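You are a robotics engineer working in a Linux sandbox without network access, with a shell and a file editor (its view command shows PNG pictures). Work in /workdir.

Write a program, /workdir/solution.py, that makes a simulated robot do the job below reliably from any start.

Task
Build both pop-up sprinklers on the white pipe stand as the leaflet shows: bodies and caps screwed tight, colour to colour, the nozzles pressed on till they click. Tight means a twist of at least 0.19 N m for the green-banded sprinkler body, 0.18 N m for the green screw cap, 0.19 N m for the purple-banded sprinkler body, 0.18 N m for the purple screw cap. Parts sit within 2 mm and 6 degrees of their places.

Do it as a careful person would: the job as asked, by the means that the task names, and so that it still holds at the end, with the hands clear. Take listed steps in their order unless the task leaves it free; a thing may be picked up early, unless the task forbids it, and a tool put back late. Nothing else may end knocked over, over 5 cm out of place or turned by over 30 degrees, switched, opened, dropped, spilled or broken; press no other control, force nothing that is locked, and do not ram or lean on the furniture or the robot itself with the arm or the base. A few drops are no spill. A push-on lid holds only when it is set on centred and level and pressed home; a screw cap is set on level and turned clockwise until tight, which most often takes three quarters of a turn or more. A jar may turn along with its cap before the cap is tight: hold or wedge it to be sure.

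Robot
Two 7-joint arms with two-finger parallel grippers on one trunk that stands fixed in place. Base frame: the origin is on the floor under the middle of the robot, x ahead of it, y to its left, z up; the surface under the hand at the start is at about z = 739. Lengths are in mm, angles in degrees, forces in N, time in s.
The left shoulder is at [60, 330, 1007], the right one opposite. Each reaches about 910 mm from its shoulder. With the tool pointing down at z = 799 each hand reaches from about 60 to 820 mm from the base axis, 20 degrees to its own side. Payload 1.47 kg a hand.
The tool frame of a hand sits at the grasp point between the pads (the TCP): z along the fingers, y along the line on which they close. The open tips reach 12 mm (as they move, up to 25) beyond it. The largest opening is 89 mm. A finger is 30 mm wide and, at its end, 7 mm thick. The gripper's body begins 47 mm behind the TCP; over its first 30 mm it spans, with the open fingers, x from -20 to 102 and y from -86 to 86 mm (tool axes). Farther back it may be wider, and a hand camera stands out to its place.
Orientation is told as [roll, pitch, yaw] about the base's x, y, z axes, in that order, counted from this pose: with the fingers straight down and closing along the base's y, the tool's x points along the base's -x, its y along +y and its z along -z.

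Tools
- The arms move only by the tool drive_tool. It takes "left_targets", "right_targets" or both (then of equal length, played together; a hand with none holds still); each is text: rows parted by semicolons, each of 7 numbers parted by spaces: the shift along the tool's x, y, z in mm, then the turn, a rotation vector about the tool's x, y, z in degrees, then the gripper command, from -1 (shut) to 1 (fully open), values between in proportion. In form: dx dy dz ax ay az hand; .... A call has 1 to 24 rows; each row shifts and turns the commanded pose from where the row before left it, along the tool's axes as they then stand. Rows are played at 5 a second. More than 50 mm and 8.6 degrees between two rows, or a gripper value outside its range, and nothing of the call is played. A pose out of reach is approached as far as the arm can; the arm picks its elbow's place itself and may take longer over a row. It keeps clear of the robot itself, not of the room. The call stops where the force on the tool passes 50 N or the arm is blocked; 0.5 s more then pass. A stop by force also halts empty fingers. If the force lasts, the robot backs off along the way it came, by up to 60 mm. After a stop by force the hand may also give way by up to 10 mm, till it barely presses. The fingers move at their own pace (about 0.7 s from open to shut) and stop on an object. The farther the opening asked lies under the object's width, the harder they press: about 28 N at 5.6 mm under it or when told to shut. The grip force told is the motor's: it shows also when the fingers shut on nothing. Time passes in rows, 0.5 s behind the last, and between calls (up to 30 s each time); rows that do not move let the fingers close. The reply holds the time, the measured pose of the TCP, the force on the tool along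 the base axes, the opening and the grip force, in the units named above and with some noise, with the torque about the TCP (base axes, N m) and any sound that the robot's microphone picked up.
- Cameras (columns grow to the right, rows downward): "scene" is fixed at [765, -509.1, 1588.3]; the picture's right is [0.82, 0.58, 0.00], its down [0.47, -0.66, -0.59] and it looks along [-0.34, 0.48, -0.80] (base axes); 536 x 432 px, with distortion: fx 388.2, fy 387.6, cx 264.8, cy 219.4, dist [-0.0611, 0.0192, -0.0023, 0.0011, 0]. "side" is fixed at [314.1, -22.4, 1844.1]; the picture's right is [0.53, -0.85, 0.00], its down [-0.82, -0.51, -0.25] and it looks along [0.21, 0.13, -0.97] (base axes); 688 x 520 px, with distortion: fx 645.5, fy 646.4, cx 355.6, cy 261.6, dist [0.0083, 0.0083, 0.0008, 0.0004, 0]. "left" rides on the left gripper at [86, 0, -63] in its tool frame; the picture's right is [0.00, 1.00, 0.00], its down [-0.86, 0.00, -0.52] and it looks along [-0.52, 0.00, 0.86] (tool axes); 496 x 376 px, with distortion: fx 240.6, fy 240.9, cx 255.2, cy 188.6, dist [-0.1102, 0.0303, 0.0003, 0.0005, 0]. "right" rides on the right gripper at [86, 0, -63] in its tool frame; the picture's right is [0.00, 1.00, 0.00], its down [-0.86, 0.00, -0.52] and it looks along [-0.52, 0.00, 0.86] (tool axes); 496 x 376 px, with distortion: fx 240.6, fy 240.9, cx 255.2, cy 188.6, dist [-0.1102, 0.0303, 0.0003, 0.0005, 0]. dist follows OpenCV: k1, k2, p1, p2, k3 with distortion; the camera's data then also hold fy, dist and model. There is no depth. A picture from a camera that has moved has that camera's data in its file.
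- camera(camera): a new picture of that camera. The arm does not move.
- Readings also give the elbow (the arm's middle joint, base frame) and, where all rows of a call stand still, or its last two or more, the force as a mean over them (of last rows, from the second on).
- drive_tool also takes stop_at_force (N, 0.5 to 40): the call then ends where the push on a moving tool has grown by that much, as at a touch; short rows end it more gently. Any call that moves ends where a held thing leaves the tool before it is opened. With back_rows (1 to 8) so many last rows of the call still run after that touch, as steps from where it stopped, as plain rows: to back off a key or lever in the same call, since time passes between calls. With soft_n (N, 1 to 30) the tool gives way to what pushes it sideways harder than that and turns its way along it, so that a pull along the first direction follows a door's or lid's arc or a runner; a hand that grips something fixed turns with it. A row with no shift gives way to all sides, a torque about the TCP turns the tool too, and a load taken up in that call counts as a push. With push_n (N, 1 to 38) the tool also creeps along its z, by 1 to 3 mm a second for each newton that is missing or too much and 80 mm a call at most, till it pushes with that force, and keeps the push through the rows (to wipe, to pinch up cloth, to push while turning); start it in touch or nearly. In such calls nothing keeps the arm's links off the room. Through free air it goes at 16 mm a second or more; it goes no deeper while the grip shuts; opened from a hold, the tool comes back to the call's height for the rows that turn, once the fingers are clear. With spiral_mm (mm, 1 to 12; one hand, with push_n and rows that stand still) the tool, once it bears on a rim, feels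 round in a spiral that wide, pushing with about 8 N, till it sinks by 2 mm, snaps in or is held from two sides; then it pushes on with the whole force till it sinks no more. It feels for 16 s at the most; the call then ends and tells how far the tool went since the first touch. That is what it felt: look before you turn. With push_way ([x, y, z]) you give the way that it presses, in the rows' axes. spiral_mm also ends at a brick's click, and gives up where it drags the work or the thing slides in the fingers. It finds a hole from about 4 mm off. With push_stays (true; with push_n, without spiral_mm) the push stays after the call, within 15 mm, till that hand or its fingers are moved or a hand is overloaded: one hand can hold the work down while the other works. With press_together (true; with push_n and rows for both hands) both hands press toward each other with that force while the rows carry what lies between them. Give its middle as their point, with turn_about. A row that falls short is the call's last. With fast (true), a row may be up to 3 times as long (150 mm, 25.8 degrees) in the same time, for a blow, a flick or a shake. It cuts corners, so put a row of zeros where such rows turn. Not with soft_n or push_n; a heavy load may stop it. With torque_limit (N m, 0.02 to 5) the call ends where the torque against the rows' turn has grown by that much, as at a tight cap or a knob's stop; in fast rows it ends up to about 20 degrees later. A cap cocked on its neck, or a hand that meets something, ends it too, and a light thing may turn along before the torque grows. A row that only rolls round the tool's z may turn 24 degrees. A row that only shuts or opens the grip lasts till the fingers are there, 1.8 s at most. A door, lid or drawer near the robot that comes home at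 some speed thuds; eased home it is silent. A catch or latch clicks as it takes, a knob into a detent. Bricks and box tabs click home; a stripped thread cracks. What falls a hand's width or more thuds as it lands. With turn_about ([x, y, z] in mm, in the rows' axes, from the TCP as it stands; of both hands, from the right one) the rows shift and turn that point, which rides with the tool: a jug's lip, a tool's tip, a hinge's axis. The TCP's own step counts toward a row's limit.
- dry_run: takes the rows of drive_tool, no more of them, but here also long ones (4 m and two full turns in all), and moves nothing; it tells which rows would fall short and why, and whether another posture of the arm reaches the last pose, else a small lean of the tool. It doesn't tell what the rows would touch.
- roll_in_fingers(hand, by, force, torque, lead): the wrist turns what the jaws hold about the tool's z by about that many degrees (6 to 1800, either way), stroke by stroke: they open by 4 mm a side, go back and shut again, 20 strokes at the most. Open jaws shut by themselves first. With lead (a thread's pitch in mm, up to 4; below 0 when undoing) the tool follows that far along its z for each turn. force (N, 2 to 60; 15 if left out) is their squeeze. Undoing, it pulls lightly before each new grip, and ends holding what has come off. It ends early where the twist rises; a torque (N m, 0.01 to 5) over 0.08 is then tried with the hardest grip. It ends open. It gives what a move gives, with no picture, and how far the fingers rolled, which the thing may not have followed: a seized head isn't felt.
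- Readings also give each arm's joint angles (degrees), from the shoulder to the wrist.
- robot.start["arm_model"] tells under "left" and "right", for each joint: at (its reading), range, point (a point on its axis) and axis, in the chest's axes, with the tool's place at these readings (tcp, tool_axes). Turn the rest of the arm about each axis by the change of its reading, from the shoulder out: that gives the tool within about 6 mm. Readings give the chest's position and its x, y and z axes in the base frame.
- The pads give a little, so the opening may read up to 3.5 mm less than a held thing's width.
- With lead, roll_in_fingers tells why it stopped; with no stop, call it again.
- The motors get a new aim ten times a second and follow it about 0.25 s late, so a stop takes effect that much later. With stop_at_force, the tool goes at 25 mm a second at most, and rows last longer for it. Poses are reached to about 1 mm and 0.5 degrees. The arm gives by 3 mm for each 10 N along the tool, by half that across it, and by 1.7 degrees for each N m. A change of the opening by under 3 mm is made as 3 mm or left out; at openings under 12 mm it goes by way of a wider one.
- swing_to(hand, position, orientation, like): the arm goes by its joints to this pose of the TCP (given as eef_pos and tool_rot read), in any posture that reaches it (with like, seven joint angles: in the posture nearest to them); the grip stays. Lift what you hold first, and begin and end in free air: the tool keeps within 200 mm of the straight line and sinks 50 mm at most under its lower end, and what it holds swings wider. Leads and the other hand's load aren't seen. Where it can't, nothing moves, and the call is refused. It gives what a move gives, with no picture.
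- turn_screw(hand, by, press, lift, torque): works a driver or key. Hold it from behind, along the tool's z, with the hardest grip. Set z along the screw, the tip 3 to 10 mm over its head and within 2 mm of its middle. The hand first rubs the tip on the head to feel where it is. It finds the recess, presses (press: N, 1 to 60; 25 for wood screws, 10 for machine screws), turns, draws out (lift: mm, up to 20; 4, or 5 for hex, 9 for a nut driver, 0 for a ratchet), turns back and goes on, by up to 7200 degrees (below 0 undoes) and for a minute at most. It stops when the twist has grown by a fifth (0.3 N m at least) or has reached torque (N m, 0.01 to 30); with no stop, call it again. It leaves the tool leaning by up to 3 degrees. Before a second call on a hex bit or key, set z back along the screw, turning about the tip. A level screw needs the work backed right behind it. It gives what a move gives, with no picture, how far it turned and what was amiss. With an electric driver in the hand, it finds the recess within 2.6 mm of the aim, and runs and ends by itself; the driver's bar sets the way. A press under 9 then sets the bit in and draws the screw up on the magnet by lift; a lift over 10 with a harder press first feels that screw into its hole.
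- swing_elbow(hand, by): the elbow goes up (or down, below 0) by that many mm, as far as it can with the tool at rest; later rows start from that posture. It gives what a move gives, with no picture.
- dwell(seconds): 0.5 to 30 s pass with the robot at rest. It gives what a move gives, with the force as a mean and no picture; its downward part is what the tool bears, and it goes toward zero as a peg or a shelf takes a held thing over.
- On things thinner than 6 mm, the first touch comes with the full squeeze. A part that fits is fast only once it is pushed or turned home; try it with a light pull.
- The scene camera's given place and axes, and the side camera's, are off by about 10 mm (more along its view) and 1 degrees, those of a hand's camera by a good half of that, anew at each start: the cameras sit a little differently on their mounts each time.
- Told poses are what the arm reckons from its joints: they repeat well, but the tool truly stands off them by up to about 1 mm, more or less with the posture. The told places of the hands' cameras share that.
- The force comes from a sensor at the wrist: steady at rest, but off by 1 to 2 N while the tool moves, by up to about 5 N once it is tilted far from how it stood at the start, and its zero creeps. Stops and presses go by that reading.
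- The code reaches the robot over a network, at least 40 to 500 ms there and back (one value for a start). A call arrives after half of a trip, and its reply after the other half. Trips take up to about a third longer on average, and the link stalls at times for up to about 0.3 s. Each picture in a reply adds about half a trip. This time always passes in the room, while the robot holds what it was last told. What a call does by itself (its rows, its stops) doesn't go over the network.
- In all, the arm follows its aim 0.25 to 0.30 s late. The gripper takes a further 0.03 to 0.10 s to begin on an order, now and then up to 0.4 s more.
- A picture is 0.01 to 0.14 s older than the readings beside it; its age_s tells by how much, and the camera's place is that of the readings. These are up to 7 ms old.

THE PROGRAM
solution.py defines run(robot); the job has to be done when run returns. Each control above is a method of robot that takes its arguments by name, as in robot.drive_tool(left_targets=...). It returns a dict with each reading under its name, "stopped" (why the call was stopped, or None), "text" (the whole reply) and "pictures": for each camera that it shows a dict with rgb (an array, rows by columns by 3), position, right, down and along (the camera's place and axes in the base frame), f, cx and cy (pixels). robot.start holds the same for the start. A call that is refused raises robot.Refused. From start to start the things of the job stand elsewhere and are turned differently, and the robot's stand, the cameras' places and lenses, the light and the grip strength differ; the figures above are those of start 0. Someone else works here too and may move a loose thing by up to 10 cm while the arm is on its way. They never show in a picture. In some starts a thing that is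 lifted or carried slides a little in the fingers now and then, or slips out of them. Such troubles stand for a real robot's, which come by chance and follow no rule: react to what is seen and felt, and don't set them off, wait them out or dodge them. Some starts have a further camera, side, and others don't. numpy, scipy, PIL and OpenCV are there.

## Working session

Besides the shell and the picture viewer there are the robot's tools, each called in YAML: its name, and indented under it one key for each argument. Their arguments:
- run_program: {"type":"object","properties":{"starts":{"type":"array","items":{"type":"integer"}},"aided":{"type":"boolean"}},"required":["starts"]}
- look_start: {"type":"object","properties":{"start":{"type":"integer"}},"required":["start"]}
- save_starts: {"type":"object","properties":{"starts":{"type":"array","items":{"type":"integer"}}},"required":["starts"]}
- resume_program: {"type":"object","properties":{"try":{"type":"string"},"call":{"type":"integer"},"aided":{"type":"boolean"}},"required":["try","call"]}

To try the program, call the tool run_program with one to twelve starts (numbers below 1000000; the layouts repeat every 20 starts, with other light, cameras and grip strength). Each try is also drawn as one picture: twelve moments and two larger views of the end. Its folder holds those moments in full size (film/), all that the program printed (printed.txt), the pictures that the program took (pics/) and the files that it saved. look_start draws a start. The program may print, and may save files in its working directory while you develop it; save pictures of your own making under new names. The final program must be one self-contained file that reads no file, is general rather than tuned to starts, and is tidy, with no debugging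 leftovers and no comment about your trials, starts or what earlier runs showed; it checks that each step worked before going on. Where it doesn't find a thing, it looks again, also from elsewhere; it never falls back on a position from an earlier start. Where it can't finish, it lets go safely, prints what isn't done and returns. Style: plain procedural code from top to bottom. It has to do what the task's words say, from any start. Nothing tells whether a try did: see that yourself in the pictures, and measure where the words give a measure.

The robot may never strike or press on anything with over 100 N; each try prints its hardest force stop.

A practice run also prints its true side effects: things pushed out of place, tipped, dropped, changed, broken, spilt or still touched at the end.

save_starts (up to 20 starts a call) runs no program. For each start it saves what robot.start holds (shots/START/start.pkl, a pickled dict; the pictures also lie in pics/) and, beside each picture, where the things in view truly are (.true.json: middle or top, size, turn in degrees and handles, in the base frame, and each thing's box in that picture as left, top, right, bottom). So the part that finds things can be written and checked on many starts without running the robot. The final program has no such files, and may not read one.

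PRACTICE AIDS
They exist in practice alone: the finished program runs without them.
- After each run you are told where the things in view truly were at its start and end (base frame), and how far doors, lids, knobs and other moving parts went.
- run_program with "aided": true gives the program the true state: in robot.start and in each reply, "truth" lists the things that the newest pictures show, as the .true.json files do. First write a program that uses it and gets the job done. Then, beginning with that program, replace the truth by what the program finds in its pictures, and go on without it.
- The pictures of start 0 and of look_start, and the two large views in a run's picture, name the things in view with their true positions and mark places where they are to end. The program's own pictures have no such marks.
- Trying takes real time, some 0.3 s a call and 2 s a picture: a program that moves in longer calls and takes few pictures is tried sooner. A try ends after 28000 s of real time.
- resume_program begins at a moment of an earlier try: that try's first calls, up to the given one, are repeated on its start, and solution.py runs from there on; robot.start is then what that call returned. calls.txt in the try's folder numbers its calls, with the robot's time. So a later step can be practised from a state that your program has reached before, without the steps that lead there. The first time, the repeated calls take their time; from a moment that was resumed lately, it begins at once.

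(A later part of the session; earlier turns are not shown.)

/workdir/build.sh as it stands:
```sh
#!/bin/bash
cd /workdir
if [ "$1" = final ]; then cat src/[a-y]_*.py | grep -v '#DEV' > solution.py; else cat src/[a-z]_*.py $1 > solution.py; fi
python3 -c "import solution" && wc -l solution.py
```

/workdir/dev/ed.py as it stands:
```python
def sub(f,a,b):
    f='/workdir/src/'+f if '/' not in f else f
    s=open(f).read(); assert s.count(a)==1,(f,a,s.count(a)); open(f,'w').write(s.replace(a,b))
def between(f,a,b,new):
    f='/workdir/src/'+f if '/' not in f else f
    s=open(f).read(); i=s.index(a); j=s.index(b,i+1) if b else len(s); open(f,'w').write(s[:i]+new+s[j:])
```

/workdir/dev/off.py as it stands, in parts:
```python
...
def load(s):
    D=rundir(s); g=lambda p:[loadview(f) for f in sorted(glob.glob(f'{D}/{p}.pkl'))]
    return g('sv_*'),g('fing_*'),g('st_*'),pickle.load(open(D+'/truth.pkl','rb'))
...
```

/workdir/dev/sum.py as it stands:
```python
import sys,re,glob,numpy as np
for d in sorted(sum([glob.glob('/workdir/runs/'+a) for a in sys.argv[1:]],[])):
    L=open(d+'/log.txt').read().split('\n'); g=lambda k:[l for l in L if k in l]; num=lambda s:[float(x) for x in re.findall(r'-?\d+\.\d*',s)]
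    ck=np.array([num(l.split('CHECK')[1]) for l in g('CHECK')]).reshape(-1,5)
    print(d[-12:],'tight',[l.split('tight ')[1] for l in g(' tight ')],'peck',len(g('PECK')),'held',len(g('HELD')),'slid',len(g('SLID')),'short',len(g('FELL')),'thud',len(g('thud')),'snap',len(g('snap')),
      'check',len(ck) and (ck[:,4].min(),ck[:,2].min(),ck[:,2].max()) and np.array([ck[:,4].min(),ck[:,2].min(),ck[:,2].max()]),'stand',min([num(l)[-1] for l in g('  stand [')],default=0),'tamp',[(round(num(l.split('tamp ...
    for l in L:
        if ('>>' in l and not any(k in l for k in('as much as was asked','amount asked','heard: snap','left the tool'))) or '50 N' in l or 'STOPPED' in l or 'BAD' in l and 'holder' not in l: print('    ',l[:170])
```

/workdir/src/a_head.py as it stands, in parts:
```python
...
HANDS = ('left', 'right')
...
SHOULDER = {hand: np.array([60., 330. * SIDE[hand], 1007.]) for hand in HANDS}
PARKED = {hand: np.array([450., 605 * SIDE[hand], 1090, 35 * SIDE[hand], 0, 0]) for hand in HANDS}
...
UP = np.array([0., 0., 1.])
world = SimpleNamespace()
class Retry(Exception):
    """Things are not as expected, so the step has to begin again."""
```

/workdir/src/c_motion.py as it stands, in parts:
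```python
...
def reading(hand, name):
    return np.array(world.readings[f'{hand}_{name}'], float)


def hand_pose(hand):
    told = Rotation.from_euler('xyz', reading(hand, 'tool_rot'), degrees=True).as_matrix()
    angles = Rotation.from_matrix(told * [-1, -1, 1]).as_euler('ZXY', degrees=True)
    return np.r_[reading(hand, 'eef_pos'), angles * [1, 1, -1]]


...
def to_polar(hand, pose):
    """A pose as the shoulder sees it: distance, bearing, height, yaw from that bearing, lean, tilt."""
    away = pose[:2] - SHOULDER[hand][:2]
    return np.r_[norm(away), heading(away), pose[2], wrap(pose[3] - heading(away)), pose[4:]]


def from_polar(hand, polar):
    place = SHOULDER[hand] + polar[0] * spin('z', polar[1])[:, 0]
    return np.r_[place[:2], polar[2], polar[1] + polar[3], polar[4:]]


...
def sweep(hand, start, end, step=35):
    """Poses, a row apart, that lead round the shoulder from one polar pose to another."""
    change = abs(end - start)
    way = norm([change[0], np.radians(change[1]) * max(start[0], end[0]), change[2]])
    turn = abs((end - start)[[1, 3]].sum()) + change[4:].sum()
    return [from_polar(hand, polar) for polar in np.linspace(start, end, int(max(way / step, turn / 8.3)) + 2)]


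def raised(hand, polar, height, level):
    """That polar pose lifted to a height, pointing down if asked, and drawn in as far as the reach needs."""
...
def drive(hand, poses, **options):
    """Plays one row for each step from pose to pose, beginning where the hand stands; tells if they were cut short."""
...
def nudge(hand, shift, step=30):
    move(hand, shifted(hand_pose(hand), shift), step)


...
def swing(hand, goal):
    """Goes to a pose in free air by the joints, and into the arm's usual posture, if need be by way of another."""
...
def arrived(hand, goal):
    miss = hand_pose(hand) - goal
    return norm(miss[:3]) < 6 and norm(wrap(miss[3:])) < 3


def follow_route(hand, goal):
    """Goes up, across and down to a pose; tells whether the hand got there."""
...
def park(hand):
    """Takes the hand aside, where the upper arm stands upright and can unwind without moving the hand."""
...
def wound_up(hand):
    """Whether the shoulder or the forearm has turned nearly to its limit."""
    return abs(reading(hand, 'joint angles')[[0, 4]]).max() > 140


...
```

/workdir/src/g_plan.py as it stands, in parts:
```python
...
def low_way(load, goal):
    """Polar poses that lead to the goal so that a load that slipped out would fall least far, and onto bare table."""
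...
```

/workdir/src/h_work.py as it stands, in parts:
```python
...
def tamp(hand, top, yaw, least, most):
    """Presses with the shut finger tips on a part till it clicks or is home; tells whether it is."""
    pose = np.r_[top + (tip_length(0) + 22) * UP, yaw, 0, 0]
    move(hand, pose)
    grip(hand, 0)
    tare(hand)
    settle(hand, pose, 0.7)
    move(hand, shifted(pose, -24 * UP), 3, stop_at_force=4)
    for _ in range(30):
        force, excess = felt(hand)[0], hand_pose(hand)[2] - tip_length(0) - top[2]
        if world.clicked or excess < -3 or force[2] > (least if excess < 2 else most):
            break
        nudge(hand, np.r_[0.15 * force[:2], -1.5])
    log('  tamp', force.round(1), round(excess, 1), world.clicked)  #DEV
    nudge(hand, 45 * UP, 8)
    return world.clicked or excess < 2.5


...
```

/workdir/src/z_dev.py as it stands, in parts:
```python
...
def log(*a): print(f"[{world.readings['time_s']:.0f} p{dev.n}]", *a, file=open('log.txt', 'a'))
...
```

```bash
cd /workdir && python3 dev/sum.py '028*' | cut -c1-260; grep -n -B5 -A2 'RETRY' runs/028_start90/log.txt | cut -c1-220 | head -40
```

```text
/028_start84 tight ['0.32 3', '0.32 3', '0.32 3', '0.33 3'] peck 0 held 0 slid 0 short 0 thud 0 snap 2 check [ 1.32 -1.39  1.53] stand 1.3 tamp [(9, 0.3), (8, 0.6), (19, -0.3), (28, -0.1)]
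/028_start85 tight ['0.31 3', '0.32 3', '0.36 6', '0.32 3'] peck 0 held 0 slid 0 short 2 thud 0 snap 2 check [ 1.18 -0.77  1.41] stand 1.33 tamp [(9, 0.8), (8, 0.4), (26, -0.3), (22, 0.3)]
/028_start86 tight ['0.32 3', '0.34 3', '0.33 3', '0.33 3'] peck 0 held 0 slid 1 short 0 thud 1 snap 2 check [ 1.24 -1.07  1.24] stand 1.32 tamp [(8, 0.5), (11, 0.7), (22, -0.1)]
     [1343 p96]    survey seal [724.  52. 745.] 180 score 0.66 0.81 1.47 err 560.4 BAD
     [1377 p98]    close seal [725.  53. 745.] 180 score 0.75 0.84 1.52 err 561.1 BAD
/028_start87 tight ['0.31 3', '0.31 3', '0.31 3', '0.33 3'] peck 0 held 0 slid 1 short 0 thud 0 snap 2 check [ 1.12 -1.04  0.77] stand 1.36 tamp [(10, 0.0), (10, 0.1), (2, -0.2)]
     [2404 p150]   >> stopped in row 1 (left hand): the force on the tool passed its limit at 50 N (the readings are from after the stop); the commanded pose is now the measur
/028_start88 tight ['0.31 3', '0.31 3', '0.32 3', '0.33 3'] peck 2 held 0 slid 0 short 0 thud 0 snap 2 check [ 1.05 -0.55  1.5 ] stand 1.21 tamp [(12, 1.2), (9, 1.4), (20, 0.5)]
/028_start89 tight ['0.32 3', '0.32 6', '0.35 3', '0.35 3'] peck 0 held 0 slid 0 short 0 thud 0 snap 2 check [ 1.25 -0.94  1.88] stand 1.37 tamp [(11, 1.6), (9, -0.5), (1, -0.7)]
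     [2757 p155]   >> stopped in row 1 (left hand): the force on the tool passed its limit at 50 N (the readings are from after the stop); the commanded pose is now the measur
/028_start90 tight ['0.31 3', '0.31 3', '0.33 3', '0.34 3'] peck 1 held 0 slid 2 short 6 thud 0 snap 2 check [ 1.29 -2.17  1.65] stand 1.3 tamp [(9, 0.5), (12, 1.9)]
127-[1331 p77]   load [ 2.2 -0.9 -0.4  0.1] [0.9] [0.82] -1.5 22.4
128-[1356 p77] HIGH CARRY 44
129-[1360 p77] FELL SHORT right [ 609.   27. 1074.  153.   -0.   -8.] [611.  22. 966. 153.  -1.  -8.] [175.3 -66.7 -89.2  66.5 -76.7  99.  -90. ] None
130-[1360 p77] UNWIND [175.3 -66.7 -89.2  66.5 -76.7  99.  -90. ]
131-[1365 p77] FELL SHORT right [ 611.   22. 1074.  153.   -1.   -8.] [612.  18. 983. 152.  -1.  -8.] [175.6 -65.3 -88.7  64.9 -76.  100.2 -90.6] None
132:[1365 p77] RETRY the right arm did not get aside
133-[1372 p77] HIGH CARRY 14
134-[1376 p77] FELL SHORT right [ 596.   38. 1074.  158.   -1.   -8.] [598.  34. 982. 158.  -2.  -8.] [175.3 -64.9 -88.8  67.8 -75.   98.4 -93.2] None
135-[1376 p77] UNWIND [175.3 -64.9 -88.8  67.8 -75.   98.4 -93.2]
136-[1380 p77] FELL SHORT right [ 598.   34. 1074.  158.   -2.   -8.] [599.  32. 997. 157.  -2.  -8.] [175.5 -63.8 -88.2  66.4 -74.3  99.3 -93.5] None
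137:[1380 p77] RETRY the right arm did not get aside
138-[1388 p77] HIGH CARRY 17
139-[1393 p77] FELL SHORT right [ 567.   22. 1074.  159.   -0.   -0.] [ 569.   18. 1075.  159.   -2.   -7.] [175.4 -53.4 -90.1  62.4 -63.3 103.4 -97.6] None
```

```bash
cd /workdir && for s in 87 89; do grep -n -B4 -A4 '50 N' runs/028_start$s/log.txt | cut -c1-260 | head -20; done; cat dev/st.py
```

```text
263-[2348 p150]   load [ 0.2 -0.2 -0.2 -0.3] [0.81] [0.8] -0.0 20.7
264-[2348 p150]   aim [ 0.62 -0.47 -0.  ] 0.69 [-0.68 -0.24  0.01] 0.77
265-[2372 p150]   FITTED red nozzle [-0.4 -0.9  3.5] [-0.3  1.6 22.5] False
266-[2389 p150]   >> stopped in row 9 (left hand): the force on the tool changed by as much as was asked; the commanded pose now lies on the row's line, as far along as the tool got [] {'stop_at_force': 4} 0.0
267:[2404 p150]   >> stopped in row 1 (left hand): the force on the tool passed its limit at 50 N (the readings are from after the stop); the commanded pose is now the measured one ['heard: snap'] {} 0.0
268-[2404 p150]   tamp [-1.   1.2  2.1] -0.2 True
269-[2413 p151]   TRUTH red spray nozzle [542.0, -51.0, 941.0] 24.0 1 [933.0, 950.0]
270-[2419 p152]   near (0.98, 'stand')
271-[2419 p152]   stand [ 0.3 -0.2 -0.2] 1.49
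269-[2696 p155]   load [ 0.6 -0.1 -0.1  1.7] [0.83] [0.83] -0.4 20.8
270-[2696 p155]   aim [ 0.22 -0.33 -0.  ] 0.7 [-0.21  0.59  0.  ] 0.76
271-[2721 p155]   FITTED red nozzle [0.8 0.2 4. ] [-2.6  0.4 22.4] False
272-[2740 p155]   >> stopped in row 8 (left hand): the force on the tool changed by as much as was asked; the commanded pose now lies on the row's line, as far along as the tool got [] {'stop_at_force': 4} 0.0
273:[2757 p155]   >> stopped in row 1 (left hand): the force on the tool passed its limit at 50 N (the readings are from after the stop); the commanded pose is now the measured one ['heard: snap'] {} 0.0
274-[2757 p155]   tamp [0.1 0.2 1.4] -0.7 True
275-[2767 p156]   TRUTH red spray nozzle [548.0, 156.0, 929.0] 34.0 1 [920.0, 937.0]
276-[2773 p157]   near (0.99, 'stand')
277-[2773 p157]   stand [ 0.4 -0.1 -0.2] 1.45
import sys,re
run,name=sys.argv[1:3]; a=int(sys.argv[3]) if len(sys.argv)>3 else 0; b=int(sys.argv[4]) if len(sys.argv)>4 else 99999; step=int(sys.argv[5]) if len(sys.argv)>5 else 1
L=[l for l in open(f'/workdir/runs/{run}/steps.txt') if name in l and a<=int(l[1:l.index(']')])<=b]
for l in L[::step]:
    n=re.findall(r'-?\d+\.?\d*',l); print(n[0],'p',*n[1:4],'y',round(float(n[4])),'F',*n[7:10],'T',*n[10:13],'w',n[13])
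```

```bash
cd /workdir && cat > dev/t51.py <<'E'
import glob,pickle,sys,numpy as np
np.set_printoptions(suppress=True,precision=0,linewidth=200)
R=[]
for d in sorted(sum([glob.glob('/workdir/runs/'+a) for a in sys.argv[1:]],[])):
    prev=None
    for f in sorted(glob.glob(d+'/v*.pkl')):
        x=pickle.load(open(f,'rb')); h=x['hand']; q=np.array(x['last'][h+'_joint angles']); p=np.array(x['last'][h+'_eef_pos'])
        if x['load'] and prev is not None: R.append((d[-11:],f[-7:-4],h[0],prev[0],prev[1],p,q)); prev=None
        elif x['load']: prev=(p,q)
        else: prev=None
print(len(R))
for r in sorted(R,key=lambda r:-max(abs(r[4][2]),abs(r[6][2]),abs(r[6][0])))[:32]: print(*r[:3],r[3][:2],r[4][:3],'->',r[5][:2],r[6][:3])
print(np.percentile([abs(r[4][2]) for r in R],[25,50,75,90]),np.percentile([abs(r[6][2]) for r in R],[25,50,75,90]))
E
python3 dev/t51.py '026*' '028*'
```

```text
221
026_start91 095 l [ 570. -103.] [ 64.  53. -42.] -> [383. 282.] [ 131.   42. -141.]
028_start89 119 l [525. -31.] [-109.  -46.  140.] -> [564. 135.] [-97. -44.  95.]
028_start89 128 l [319. 258.] [-130.   16.  139.] -> [505. 276.] [-118.    5.  127.]
028_start89 137 l [640. -62.] [-126.  -70.  134.] -> [523. 164.] [-86. -21.  96.]
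026_start82 090 l [ 453. -212.] [-95. -60. 121.] -> [652. 214.] [-132.  -45.  107.]
026_start81 171 r [ 473. -113.] [-98. -34. 126.] -> [444. 131.] [-92. -36. 126.]
026_start91 136 l [ 444. -137.] [ 67.  42. -20.] -> [429. 260.] [ 120.   40. -122.]
028_start87 087 l [462. 190.] [-93. -29. 114.] -> [528.  78.] [-92. -30. 109.]
026_start91 068 l [605. 192.] [ 139.  -53. -107.] -> [422. 172.] [105. -46. -62.]
028_start89 105 l [392. 255.] [-77. -39.  98.] -> [550. 259.] [-100.  -57.   83.]
028_start87 021 l [490. 336.] [13. 23.  0.] -> [486. 364.] [-80. -51.  99.]
028_start86 035 r [ 528. -193.] [ 6. 46.  8.] -> [460.  67.] [ 93.  33. -59.]
026_start82 081 l [432. 255.] [-76. -40.  88.] -> [535. 200.] [-89. -36.  86.]
028_start90 078 r [ 459. -310.] [ 98. -36. -89.] -> [586.  69.] [39. 41.  1.]
028_start87 132 r [ 369. -394.] [ 67. -53. -86.] -> [521. -62.] [29. 11.  2.]
028_start84 057 l [335.  -3.] [ 84.  32. -40.] -> [424. -73.] [ 85.  35. -63.]
028_start85 078 r [ 478. -453.] [ 74. -46. -84.] -> [583.  15.] [32. 25.  2.]
028_start88 137 r [ 285. -376.] [ 56. -55. -83.] -> [424.  17.] [40. 12.  4.]
026_start83 051 l [890. 318.] [ 16.  68. -31.] -> [558.  68.] [ 81.  -5. -53.]
028_start87 096 r [ 364. -291.] [ 61. -13. -59.] -> [523. -65.] [ 76.  18. -53.]
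028_start87 051 l [569. 240.] [-46.  33.  63.] -> [527.  79.] [-33.  28.  76.]
028_start88 101 r [ 510. -137.] [ 57.  28. -34.] -> [422.  22.] [ 72.   7. -30.]
028_start88 078 r [ 379. -273.] [ 52. -23. -43.] -> [422.  21.] [ 72.   5. -29.]
026_start95 040 r [ 526. -317.] [ 3. 14. -5.] -> [458. -47.] [ 71.  26. -14.]
028_start88 128 r [333. 196.] [ 78.  39. -18.] -> [433. 133.] [ 71.  27. -26.]
026_start83 035 r [ 650. -307.] [ 1. 60. 13.] -> [ 602. -289.] [-69.  50.  62.]
028_start87 069 l [616. 392.] [-45.  36.  44.] -> [527.  79.] [-29.  23.  68.]
026_start82 158 l [351. 305.] [-40. -12.  50.] -> [532. 207.] [-50.  11.  68.]
026_start95 065 r [ 407. -375.] [ 67. -66. -67.] -> [556.  63.] [38. 27.  1.]
028_start84 154 r [ 638. -211.] [ 42.  42. -37.] -> [519.  47.] [ 67.  28. -38.]
026_start83 028 l [660. 267.] [ 36.  40. -38.] -> [604.  32.] [ 67.  48. -58.]
026_start80 132 r [ 552. -313.] [ 41.  28. -40.] -> [493.   6.] [ 67.  17. -33.]
[ 8. 19. 32. 49.] [ 6. 17. 32. 58.]
```

```bash
cd /workdir && awk '$2>1325 && $2<1360' runs/028_start90/calls.txt | tr '\n' ';'; awk '$2>2720 && $2<2742' runs/028_start89/calls.txt | tr '\n' ';'; cat > dev/h_swing.py <<'E'


def run(robot):
    vars(world).update(robot=robot, readings=dict(robot.start), load=None, opening={'right': 0}, clicked=False)
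    h='right'
    say=lambda t: print(t, hand_pose(h).round(), reading(h,'joint angles'), reading(h,'elbow'))
    say('start')
    world.readings.update(robot.swing_elbow(hand=h, by=-80)); say('elbow')
    for _ in range(2):
        nudge(h, 55*UP); say('up')
    start=to_polar(h,hand_pose(h)); 
    drive(h, sweep(h,start,to_polar(h,PARKED[h]))); say('park')
    world.readings.update(robot.swing_elbow(hand=h, by=300)); say('elbow')
    print(swing(h,PARKED[h])); say('swing')
E
./build.sh dev/h_swing.py
```

```text
713 1326.2 s drive_tool;714 1327.3 s drive_tool;715 1328.6 s drive_tool;716 1329.9 s drive_tool;717 1331.3 s dwell;718 1331.6 s camera;719 1333.8 s drive_tool;720 1342.2 s drive_tool;721 1347.9 s drive_tool;722 1353.6 s drive_tool;723 1355.7 s drive_tool;724 1356.8 s drive_tool;725 1357.9 s drive_tool;726 1359.0 s drive_tool;1549 2720.1 s drive_tool;1550 2721.2 s drive_tool;1551 2722.2 s drive_tool;1552 2723.3 s drive_tool;1553 2724.4 s drive_tool;1554 2725.5 s drive_tool;1555 2726.5 s drive_tool;1556 2727.6 s drive_tool;1557 2728.6 s drive_tool;1558 2729.7 s drive_tool;1559 2730.8 s drive_tool;1560 2731.8 s drive_tool;1561 2733.1 s drive_tool;1562 2734.5 s drive_tool;1563 2735.6 s drive_tool;1564 2737.1 s drive_tool;1565 2739.6 s drive_tool;1566 2740.6 s drive_tool;1567 2741.7 s drive_tool;1786 solution.py
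```

resume_program:
  try: "028_start90"
  call: 724
  aided: true

```text
start 90: the program ran to its end; ended at 1371 s after 6 calls; force stops 0; side effects: pu tall spring is still touched; picture: runs/029_start90/film.png
truly, at the start (base frame, mm): white pipe stand middle [576.0, 135.0, 769.0], turned -84.0 degrees; short riser stem middle [625.0, 370.0, 792.0], turned -155.0 degrees; short riser spring middle [680.0, 420.0, 772.0], turned -175.0 degrees; wiper seal middle [410.0, 186.0, 749.0], turned -172.0 degrees; nozzle filter middle [516.0, 557.0, 753.0], turned 52.0 degrees; tall riser stem middle [658.0, -186.0, 809.0], turned 138.0 degrees; tall riser spring middle [457.0, -311.0, 802.0], turned -112.0 degrees; wiper seal middle [713.0, -30.0, 749.0], turned 54.0 degrees; nozzle filter middle [754.0, -116.0, 753.0], turned -154.0 degrees; green-banded sprinkler body middle [489.0, 405.0, 761.0], turned -99.0 degrees; green screw cap middle [427.0, -2.0, 751.0], turned -72.0 degrees; yellow spray nozzle middle [451.0, 145.0, 751.0], turned -179.0 degrees; purple-banded sprinkler body middle [719.0, 122.0, 761.0], turned -101.0 degrees; purple screw cap middle [594.0, -259.0, 751.0], turned -114.0 degrees; red spray nozzle middle [427.0, 301.0, 751.0], turned 70.0 degrees; wooden parts holder middle [468.0, -283.0, 761.0], turned -112.0 degrees
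truly, at the end (base frame, mm): white pipe stand middle [574.0, 136.0, 769.0], turned -84.0 degrees; short riser stem middle [553.0, 194.0, 850.0], turned -178.0 degrees; short riser spring middle [554.0, 194.0, 834.0], turned 167.0 degrees; wiper seal middle [410.0, 186.0, 749.0], turned -172.0 degrees; nozzle filter middle [516.0, 557.0, 753.0], turned 52.0 degrees; tall riser stem middle [566.0, 75.0, 867.0], turned 157.0 degrees; tall riser spring middle [455.0, -609.0, 1033.0], turned -144.0 degrees; wiper seal middle [713.0, -30.0, 749.0], turned 54.0 degrees; nozzle filter middle [754.0, -116.0, 753.0], turned -154.0 degrees; green-banded sprinkler body middle [553.0, 194.0, 827.0], turned 173.0 degrees; green screw cap middle [427.0, -2.0, 751.0], turned -72.0 degrees; yellow spray nozzle middle [451.0, 145.0, 751.0], turned -179.0 degrees; purple-banded sprinkler body middle [566.0, 75.0, 844.0], turned 173.0 degrees; purple screw cap middle [594.0, -259.0, 751.0], turned -114.0 degrees; red spray nozzle middle [427.0, 301.0, 751.0], turned 70.0 degrees; wooden parts holder middle [403.0, 478.0, 761.0], turned -84.0 degrees
start [610.  25. 950. 153.  -0.  -8.] [175.4 -67.8 -89.9  67.6 -77.5  98.2 -89.6] [ 335. -300. 1118.]
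elbow [610.  26. 950. 153.  -0.  -8.] [175.4 -67.8 -89.9  67.7 -77.5  98.1 -89.6] [ 335. -300. 1118.]
up [609.  25. 955. 153.  -0.  -8.] [175.6 -67.5 -89.8  67.1 -77.3  98.5 -89.9] [ 334.1 -298.  1119.9]
up [609.  24. 960. 153.  -0.  -8.] [175.7 -67.  -89.6  66.7 -77.   99.  -90.2] [ 333.1 -298.1 1121.9]
park [ 446. -605. 1087.  -35.    0.   -0.] [ 75.1 -52.8 -68.5  93.8 -49.8 104.6  36.7] [  50.1 -557.1 1199.8]
elbow [ 446. -605. 1086.  -35.    0.    0.] [ 56.2 -14.9 -81.9  98.  -14.5  84.1  11.2] [  65.2 -416.  1291.9]
True
swing [ 450. -605. 1090.  -35.   -0.    0.] [ -6.5  -0.2 -28.6  97.   -0.2  83.2   0. ] [ 101.9 -359.9 1299.9]
```

```bash
cd /workdir && python3 - <<'E'
exec(open('dev/ed.py').read())
between('c_motion.py',"def travel(",None,'''def lift_elbow(hand):
    """Raises an elbow that has sagged to one side."""
    away, elbow = (reading(hand, name) - SHOULDER[hand] for name in ('eef_pos', 'elbow'))
    if abs(np.cross(away, elbow)[2]) > 160 * norm(away[:2]):
        before = reading(hand, 'joint angles')  #DEV
        with suppress(world.robot.Refused):
            world.readings.update(world.robot.swing_elbow(hand=hand, by=300))
        log('ELBOW', before, reading(hand, 'joint angles'))  #DEV


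def travel(hand, goal):
    """Takes the hand to any pose, after the other one has gone aside; a wound-up arm is unwound on the way."""
    park(HANDS[hand == 'left'])
    if not wound_up(hand) and follow_route(hand, goal):
        lift_elbow(hand)
    if wound_up(hand) or not arrived(hand, goal):
        log('UNWIND', reading(hand, 'joint angles'))  #DEV
        park(hand)
        swing(hand, from_polar(hand, raised(hand, to_polar(hand, goal), PARKED[hand][2], True)))
        if not follow_route(hand, goal):
            raise Retry(f'the {hand} arm did not get there')


def carry(goal):
    """Takes the load to a pose, gently and low over the table where there is such a way."""
    hand, corners = world.load.hand, low_way(world.load, goal)
    park(HANDS[hand == 'left'])
    way = [hand_pose(hand)] + [pose for leg in zip(corners, corners[1:]) for pose in sweep(hand, *leg, 12)[1:]]
    for first in range(0, len(way), 16):
        if wound_up(hand) or drive(hand, way[first:first + 17]):
            break
    if not arrived(hand, goal) or wound_up(hand):
        log('HIGH CARRY', len(corners))  #DEV
        travel(hand, goal)
''')
E
cat > dev/h_tamp.py <<'E'


def run(robot):
    vars(world).update(robot=robot, readings=dict(robot.start), load=None, opening={'left': 0}, clicked=False)
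    h='left'; f0=np.r_[reading(h,'ft_force')[:2],0]
    for _ in range(40):
        f=reading(h,'ft_force')-f0
        print(hand_pose(h)[:3].round(1), f.round(1), world.clicked, (world.readings['stopped'] or '')[:60], [l for l in world.readings['text'].split('\n') if l.startswith('hardest')])
        if world.clicked or f[2]>46: break
        nudge(h, np.r_[0.15*f[:2], -1.5 if f[2]<25 else -0.7])
E
./build.sh dev/h_tamp.py
```

```text
1797 solution.py
```

resume_program:
  try: "028_start89"
  call: 1565
  aided: true

```text
start 89: the program ran to its end; ended at 2758 s after 17 calls; force stops 0; side effects: pu tall nozzle is still touched; picture: runs/030_start89/film.png
truly, at the start (base frame, mm): white pipe stand middle [553.0, 222.0, 761.0], turned -81.0 degrees; short riser stem middle [411.0, 402.0, 784.0], turned -17.0 degrees; short riser spring middle [282.0, 417.0, 765.0], turned 149.0 degrees; wiper seal middle [494.0, 420.0, 742.0], turned -147.0 degrees; nozzle filter middle [318.0, 258.0, 746.0], turned 71.0 degrees; tall riser stem middle [611.0, 30.0, 802.0], turned -178.0 degrees; tall riser spring middle [482.0, -223.0, 794.0], turned -70.0 degrees; wiper seal middle [655.0, -32.0, 742.0], turned -170.0 degrees; nozzle filter middle [640.0, -62.0, 746.0], turned -178.0 degrees; green-banded sprinkler body middle [513.0, 554.0, 753.0], turned 49.0 degrees; green screw cap middle [391.0, 255.0, 744.0], turned 33.0 degrees; yellow spray nozzle middle [420.0, 497.0, 743.0], turned 30.0 degrees; purple-banded sprinkler body middle [649.0, -150.0, 753.0], turned 79.0 degrees; purple screw cap middle [761.0, -18.0, 744.0], turned 112.0 degrees; red spray nozzle middle [704.0, 161.0, 743.0], turned 5.0 degrees; wooden parts holder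 middle [472.0, -194.0, 754.0], turned -70.0 degrees
truly, at the end (base frame, mm): white pipe stand middle [553.0, 217.0, 761.0], turned -81.0 degrees; short riser stem middle [529.0, 274.0, 842.0], turned -39.0 degrees; short riser spring middle [530.0, 275.0, 827.0], turned 160.0 degrees; wiper seal middle [530.0, 274.0, 864.0], turned -180.0 degrees; nozzle filter middle [530.0, 273.0, 884.0], turned 79.0 degrees; tall riser stem middle [548.0, 156.0, 860.0], turned 173.0 degrees; tall riser spring middle [549.0, 157.0, 844.0], turned -38.0 degrees; wiper seal middle [548.0, 155.0, 899.0], turned -94.0 degrees; nozzle filter middle [549.0, 156.0, 918.0], turned -166.0 degrees; green-banded sprinkler body middle [529.0, 274.0, 819.0], turned -154.0 degrees; green screw cap middle [529.0, 274.0, 861.0], turned 173.0 degrees; yellow spray nozzle middle [529.0, 274.0, 895.0], turned 4.0 degrees; purple-banded sprinkler body middle [548.0, 156.0, 837.0], turned -156.0 degrees; purple screw cap middle [548.0, 155.0, 896.0], turned -87.0 degrees; red spray nozzle middle [548.0, 156.0, 928.0], turned 34.0 degrees; leaflet middle [855.0, 334.0, 867.0], turned -91.0 degrees
[548.  155.6 965.5] [0.  0.  0.2] False stopped in row 8 (left hand): the force on the tool changed  []
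[548.  155.5 965.5] [-1.   0.4  3.2] False  []
[548.1 155.5 965.5] [-1.7  0.6  5. ] False  []
[548.2 155.4 965.4] [-2.3  0.9  6.5] False  []
[548.  155.5 965.5] [-1.3  0.2  8.8] False  []
[548.  155.5 965.4] [-1.6  0.5  9.9] False  []
[548.1 155.4 965.3] [-2.5  0.8 13.1] False  []
[548.2 155.4 965.3] [-3.2  1.3 14.6] False  []
[548.  155.3 965.2] [-1.5  0.6 16.5] False  []
[548.  155.3 965.2] [-2.2  1.  18.3] False  []
[548.1 155.1 965.1] [-3.4  1.5 21.2] False  []
[547.9 155.1 965. ] [-1.7  0.8 21.8] False  []
[547.7 155.2 965. ] [-2.2  0.7 23.5] False  []
[547.8 155.  964.6] [-3.3  1.3 26.4] False  []
[547.8 155.2 964.6] [-2.7  0.3 26.3] False  []
[547.6 155.2 964.5] [-1.7  0.3 27.5] False  []
[547.7 155.2 964.4] [-1.6  0.7 27.7] False  []
[547.6 155.2 961.3] [ 0.4  0.1 23.9] True  []
```

```bash
cd /workdir && python3 - <<'E'
exec(open('dev/ed.py').read())
sub('h_work.py',"""    for _ in range(30):
        force, excess""","""    for _ in range(50):
        force, excess""")
sub('h_work.py',"nudge(hand, np.r_[0.15 * force[:2], -1.5])","nudge(hand, np.r_[0.15 * force[:2], -1.5 if force[2] < 18 else -0.8])")
E
./build.sh; grep -n -B25 -A3 'tight 0.36 6' runs/028_start85/log.txt | grep -v '>>' | cut -c1-160 | tail -12; python3 dev/st.py 028_start85 'green cap' 0 99999 2 | cut -c1-90
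```

```text
1787 solution.py
198-[1701 p121]   stand [ 0.1 -0.2  0.1] 1.42
199-[1720 p123]   near (0.89, 'filter')
200-[1720 p123]    close green cap [679. 197. 757.] 0 score 0.56 0.85 1.61 err 0.5 
201-[1726 p124]   low [ 0.   -0.05 -0.01] z 0.4 0.83 0.78 1.0
202-[1731 p124]   gripped 45.2 45.5 [-0.45 -0.22 -0.    0.02  0.2   0.2 ] [0.1 0.  0.1 0.  0.  0. ] [-0.1  0.   0. ]
203-[1732 p125]   load [-0.1 -0.3  0.1 -0.2] [0.79] [0.78] 0.4 45.2
204-[1757 p126]   load [-0.7 -0.1  0.1  0.3] [0.78] [0.78] 0.7 45.2
205-[1757 p126]   aim [ 0.33  0.17 -0.  ] 0.7 [-0.71 -0.26  0.  ] 0.73
207:[1925 p126]   tight 0.36 6
208-[1925 p126]   FITTED green cap [-0.1 -1.  -1.8] [-1.5  0.7 10.6] False
209-[1943 p127]   TRUTH green screw cap [604.0, -90.0, 874.0] 172.0 0 [865.0, 883.0]
210-[1952 p128]   near (0.99, 'stand')
1761 p 0.4 0. 163.2 y 46 F -0.2 0.1 0.1 T -0.01 -0.03 0.02 w 45.2
1762 p -0.1 -0.7 156.7 y 46 F -0.2 0. -0.3 T 0.01 -0.04 0.01 w 45.2
1764 p 0.4 -0.1 151.2 y 46 F -0.1 0.1 -0.3 T -0.01 -0.03 0.01 w 45.2
1766 p -0.2 0.1 145.4 y 46 F -0.1 0. -0.1 T 0.01 -0.02 0.01 w 45.2
1767 p -0.2 0.2 138.8 y 46 F -0.1 0.3 -0.1 T -0.04 -0.03 0.01 w 45.2
1769 p -0. 0. 135.1 y 46 F -0.3 -0.1 0. T 0.02 -0.06 0.01 w 45.2
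1769 p -0.1 -0.2 133.8 y 46 F -0.2 0.3 -0.1 T -0.04 -0.04 0.01 w 45.2
1771 p -0. 0.1 130.6 y 46 F -0.1 0.2 -0.1 T -0.04 -0.03 0.01 w 45.2
1772 p 0.1 0. 128.3 y 46 F -0.3 0.2 -0.1 T -0.02 -0.06 0.01 w 45.2
1773 p 0. 0. 126.3 y 46 F 0.2 -0.7 -1.5 T -0. -0.01 0. w 45.2
1775 p -0.1 0.1 126.3 y 46 F 0.3 -0.5 3. T 0.12 0.06 0.02 w 45.2
1778 p 0. -0.1 125.8 y 6 F -0.5 -2.3 3.6 T 0.43 -0.09 0.03 w 44.9
1781 p -0. -0.6 125.1 y -76 F -2.7 1. 5.8 T 0.15 -0.23 0.04 w 44.9
1783 p -0.2 -0.5 124.8 y -117 F -1.6 -0.2 2.2 T 0.04 -0.2 0.04 w 44.9
1785 p -0. -0.6 124.9 y -117 F -2.1 0.3 0.5 T -0.05 -0.36 0. w 44.9
1786 p -0.1 -0.5 124.9 y -117 F -1. 0.1 -0.7 T -0.09 -0.45 0.04 w 44.9
1796 p 0.2 -0.4 124.3 y 47 F -1.1 0.9 3.7 T 0.04 0.04 0.01 w 45.9
1798 p 0.1 -0.4 124.3 y 47 F -1. 1. 4.7 T 0.06 0.09 0.01 w 45.9
1801 p 0.2 -0.4 123.6 y -35 F -0.5 -1.2 3.1 T 0.09 -0.23 0.03 w 45.9
1804 p 0.1 -0.7 122.7 y -118 F -1.5 -0.1 4.3 T 0.05 -0.27 0.03 w 45.9
1805 p -0. -0.7 122.7 y -118 F 0.2 -1.4 1.5 T -0.02 -0.36 0.03 w 45.9
1807 p -0. -0.7 122.8 y -118 F 1.6 -1.8 0.6 T -0.06 -0.42 0.01 w 45.9
1808 p 0.1 -0.8 122.8 y -118 F -1.7 0.6 0.3 T -0.06 -0.38 0.03 w 45.9
1818 p -0. -0.6 122.8 y 46 F -0.8 0.8 2.5 T -0. 0.01 0.01 w 45.2
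1820 p -0.1 -0.5 122.8 y 46 F -1. 1. 3.6 T 0.04 0.06 0.02 w 45.2
1822 p -0.1 -0.5 122.4 y 6 F -1.6 0. 4.6 T 0.23 0.07 0.04 w 45.2
1825 p 0.2 -0.1 121.8 y -77 F -0.4 -1. 3. T 0.08 -0.37 0.03 w 45.2
1827 p 0.2 -0.5 121.3 y -118 F -0.6 -0.5 2.4 T -0.1 -0.42 0.04 w 45.2
1829 p 0.2 -0.4 121.3 y -118 F 0.3 -0.6 1.7 T -0.11 -0.44 0.02 w 45.2
1838 p 0.1 -0.4 121.4 y 46 F -0.7 0.8 2.4 T 0.01 0.03 -0.01 w 45.6
1840 p 0.1 -0.5 121.4 y 46 F -1.5 1.2 4.8 T 0.09 0.1 -0.01 w 45.6
1842 p 0. -0.4 121. y 6 F 1.5 -1.5 3.5 T 0.22 0.08 0.03 w 45.6
1845 p 0.1 -0.5 120.4 y -76 F -1.1 0. 4.6 T 0.19 0.02 0.04 w 45.6
1848 p -0. -0.6 119.9 y -117 F -1.4 -0.5 2.5 T 0.09 -0.1 0.03 w 45.6
1849 p -0.2 -0.6 119.9 y -118 F -0.4 -1.4 1.6 T 0.09 -0.13 0.03 w 45.6
1851 p -0.2 -0.6 119.9 y -118 F -0.4 -1.2 -0.1 T 0.06 -0.16 0.03 w 45.6
1861 p -0.3 -0.8 120. y 46 F -1.1 1.1 3.7 T 0.04 0.04 0.01 w 45.6
1863 p -0.2 -0.7 120. y 46 F -1.4 0.2 4.9 T 0.06 0.08 0.03 w 45.6
1866 p -0.6 -0.1 119.3 y -36 F -1.4 0.5 3.8 T 0.35 -0.1 0.02 w 45.6
1869 p 0.2 -0.1 118.6 y -118 F -1.1 -1. 2.5 T 0.04 -0.36 0.03 w 45.6
1870 p 0.1 -0.2 118.7 y -118 F 2. -1. 0.4 T -0.05 -0.42 0.01 w 45.6
1886 p 0.2 -0.2 118.5 y 47 F -1. 1. 2.6 T -0.02 -0. 0. w 45.6
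1888 p 0.2 -0.2 118.5 y 47 F -1.6 1.5 4.9 T 0.04 0.08 0. w 45.6
1890 p 0.2 -0.4 118.1 y 6 F 1.6 -1.5 4.2 T 0.15 0.07 0.03 w 45.6
1893 p -0. -0.8 117.3 y -76 F -1.6 -0.7 3.9 T 0.08 -0.31 0.04 w 45.6
1896 p -0.4 -0.9 117. y -118 F -1.6 0.3 2.9 T -0.02 -0.35 0.02 w 45.6
1907 p -0.2 -0.8 117. y 46 F -0.8 0.7 2.4 T 0.04 0.04 0.01 w 45.6
1908 p -0.2 -0.8 117. y 46 F -1.2 1.2 3.4 T 0.04 0.06 0.01 w 45.6
1910 p -0.3 -0.7 117.1 y 46 F -0.8 0.5 4.9 T 0.18 0.12 0.03 w 45.6
1913 p -0.1 -0.5 116.6 y -36 F -2.5 1.2 5.1 T 0.37 -0.13 0.03 w 45.6
1915 p 0.1 -0.5 116.4 y -52 F -1.3 0. 2.9 T 0.19 -0.07 -0.04 w 45.6
1916 p 0.1 -0.5 116.4 y -52 F -1.1 0. 6.4 T 0.22 -0.07 -0.02 w 45.6
1918 p 0.1 -0.5 116.4 y -52 F -2.1 0.7 8.6 T 0.22 -0.05 -0.01 w 45.6
1920 p 0.1 -0.5 116.4 y -52 F -0.6 0.1 9.4 T 0.18 -0.04 -0.01 w 45.6
1921 p 0. -0.6 116.4 y -55 F -0.5 0.1 9.4 T 0.17 -0.03 0.06 w 45.6
1923 p 0. -0.5 116.2 y -58 F -0.5 -0.3 9.4 T 0.24 -0.06 0.11 w 45.6
1924 p 0. -0.6 116.2 y -61 F -0.8 0.4 9.3 T 0.01 0.01 0.24 w 45.6
1926 p 0. -0.7 116.2 y -62 F 2. -1.3 7.2 T -0.05 -0.02 0.28 w 45.6
1927 p -0. -0.6 116.3 y -62 F 2. -1.5 3.2 T -0.09 -0.12 0.2 w 45.6
1929 p -0.5 -0.5 116.3 y -62 F 1.7 -1.7 2.6 T -0.04 -0.13 0.14 w 45.6
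1930 p -1. -0.5 116.4 y -63 F 0.2 -0.8 1.1 T -0.01 -0.1 0.07 w 45.6
```

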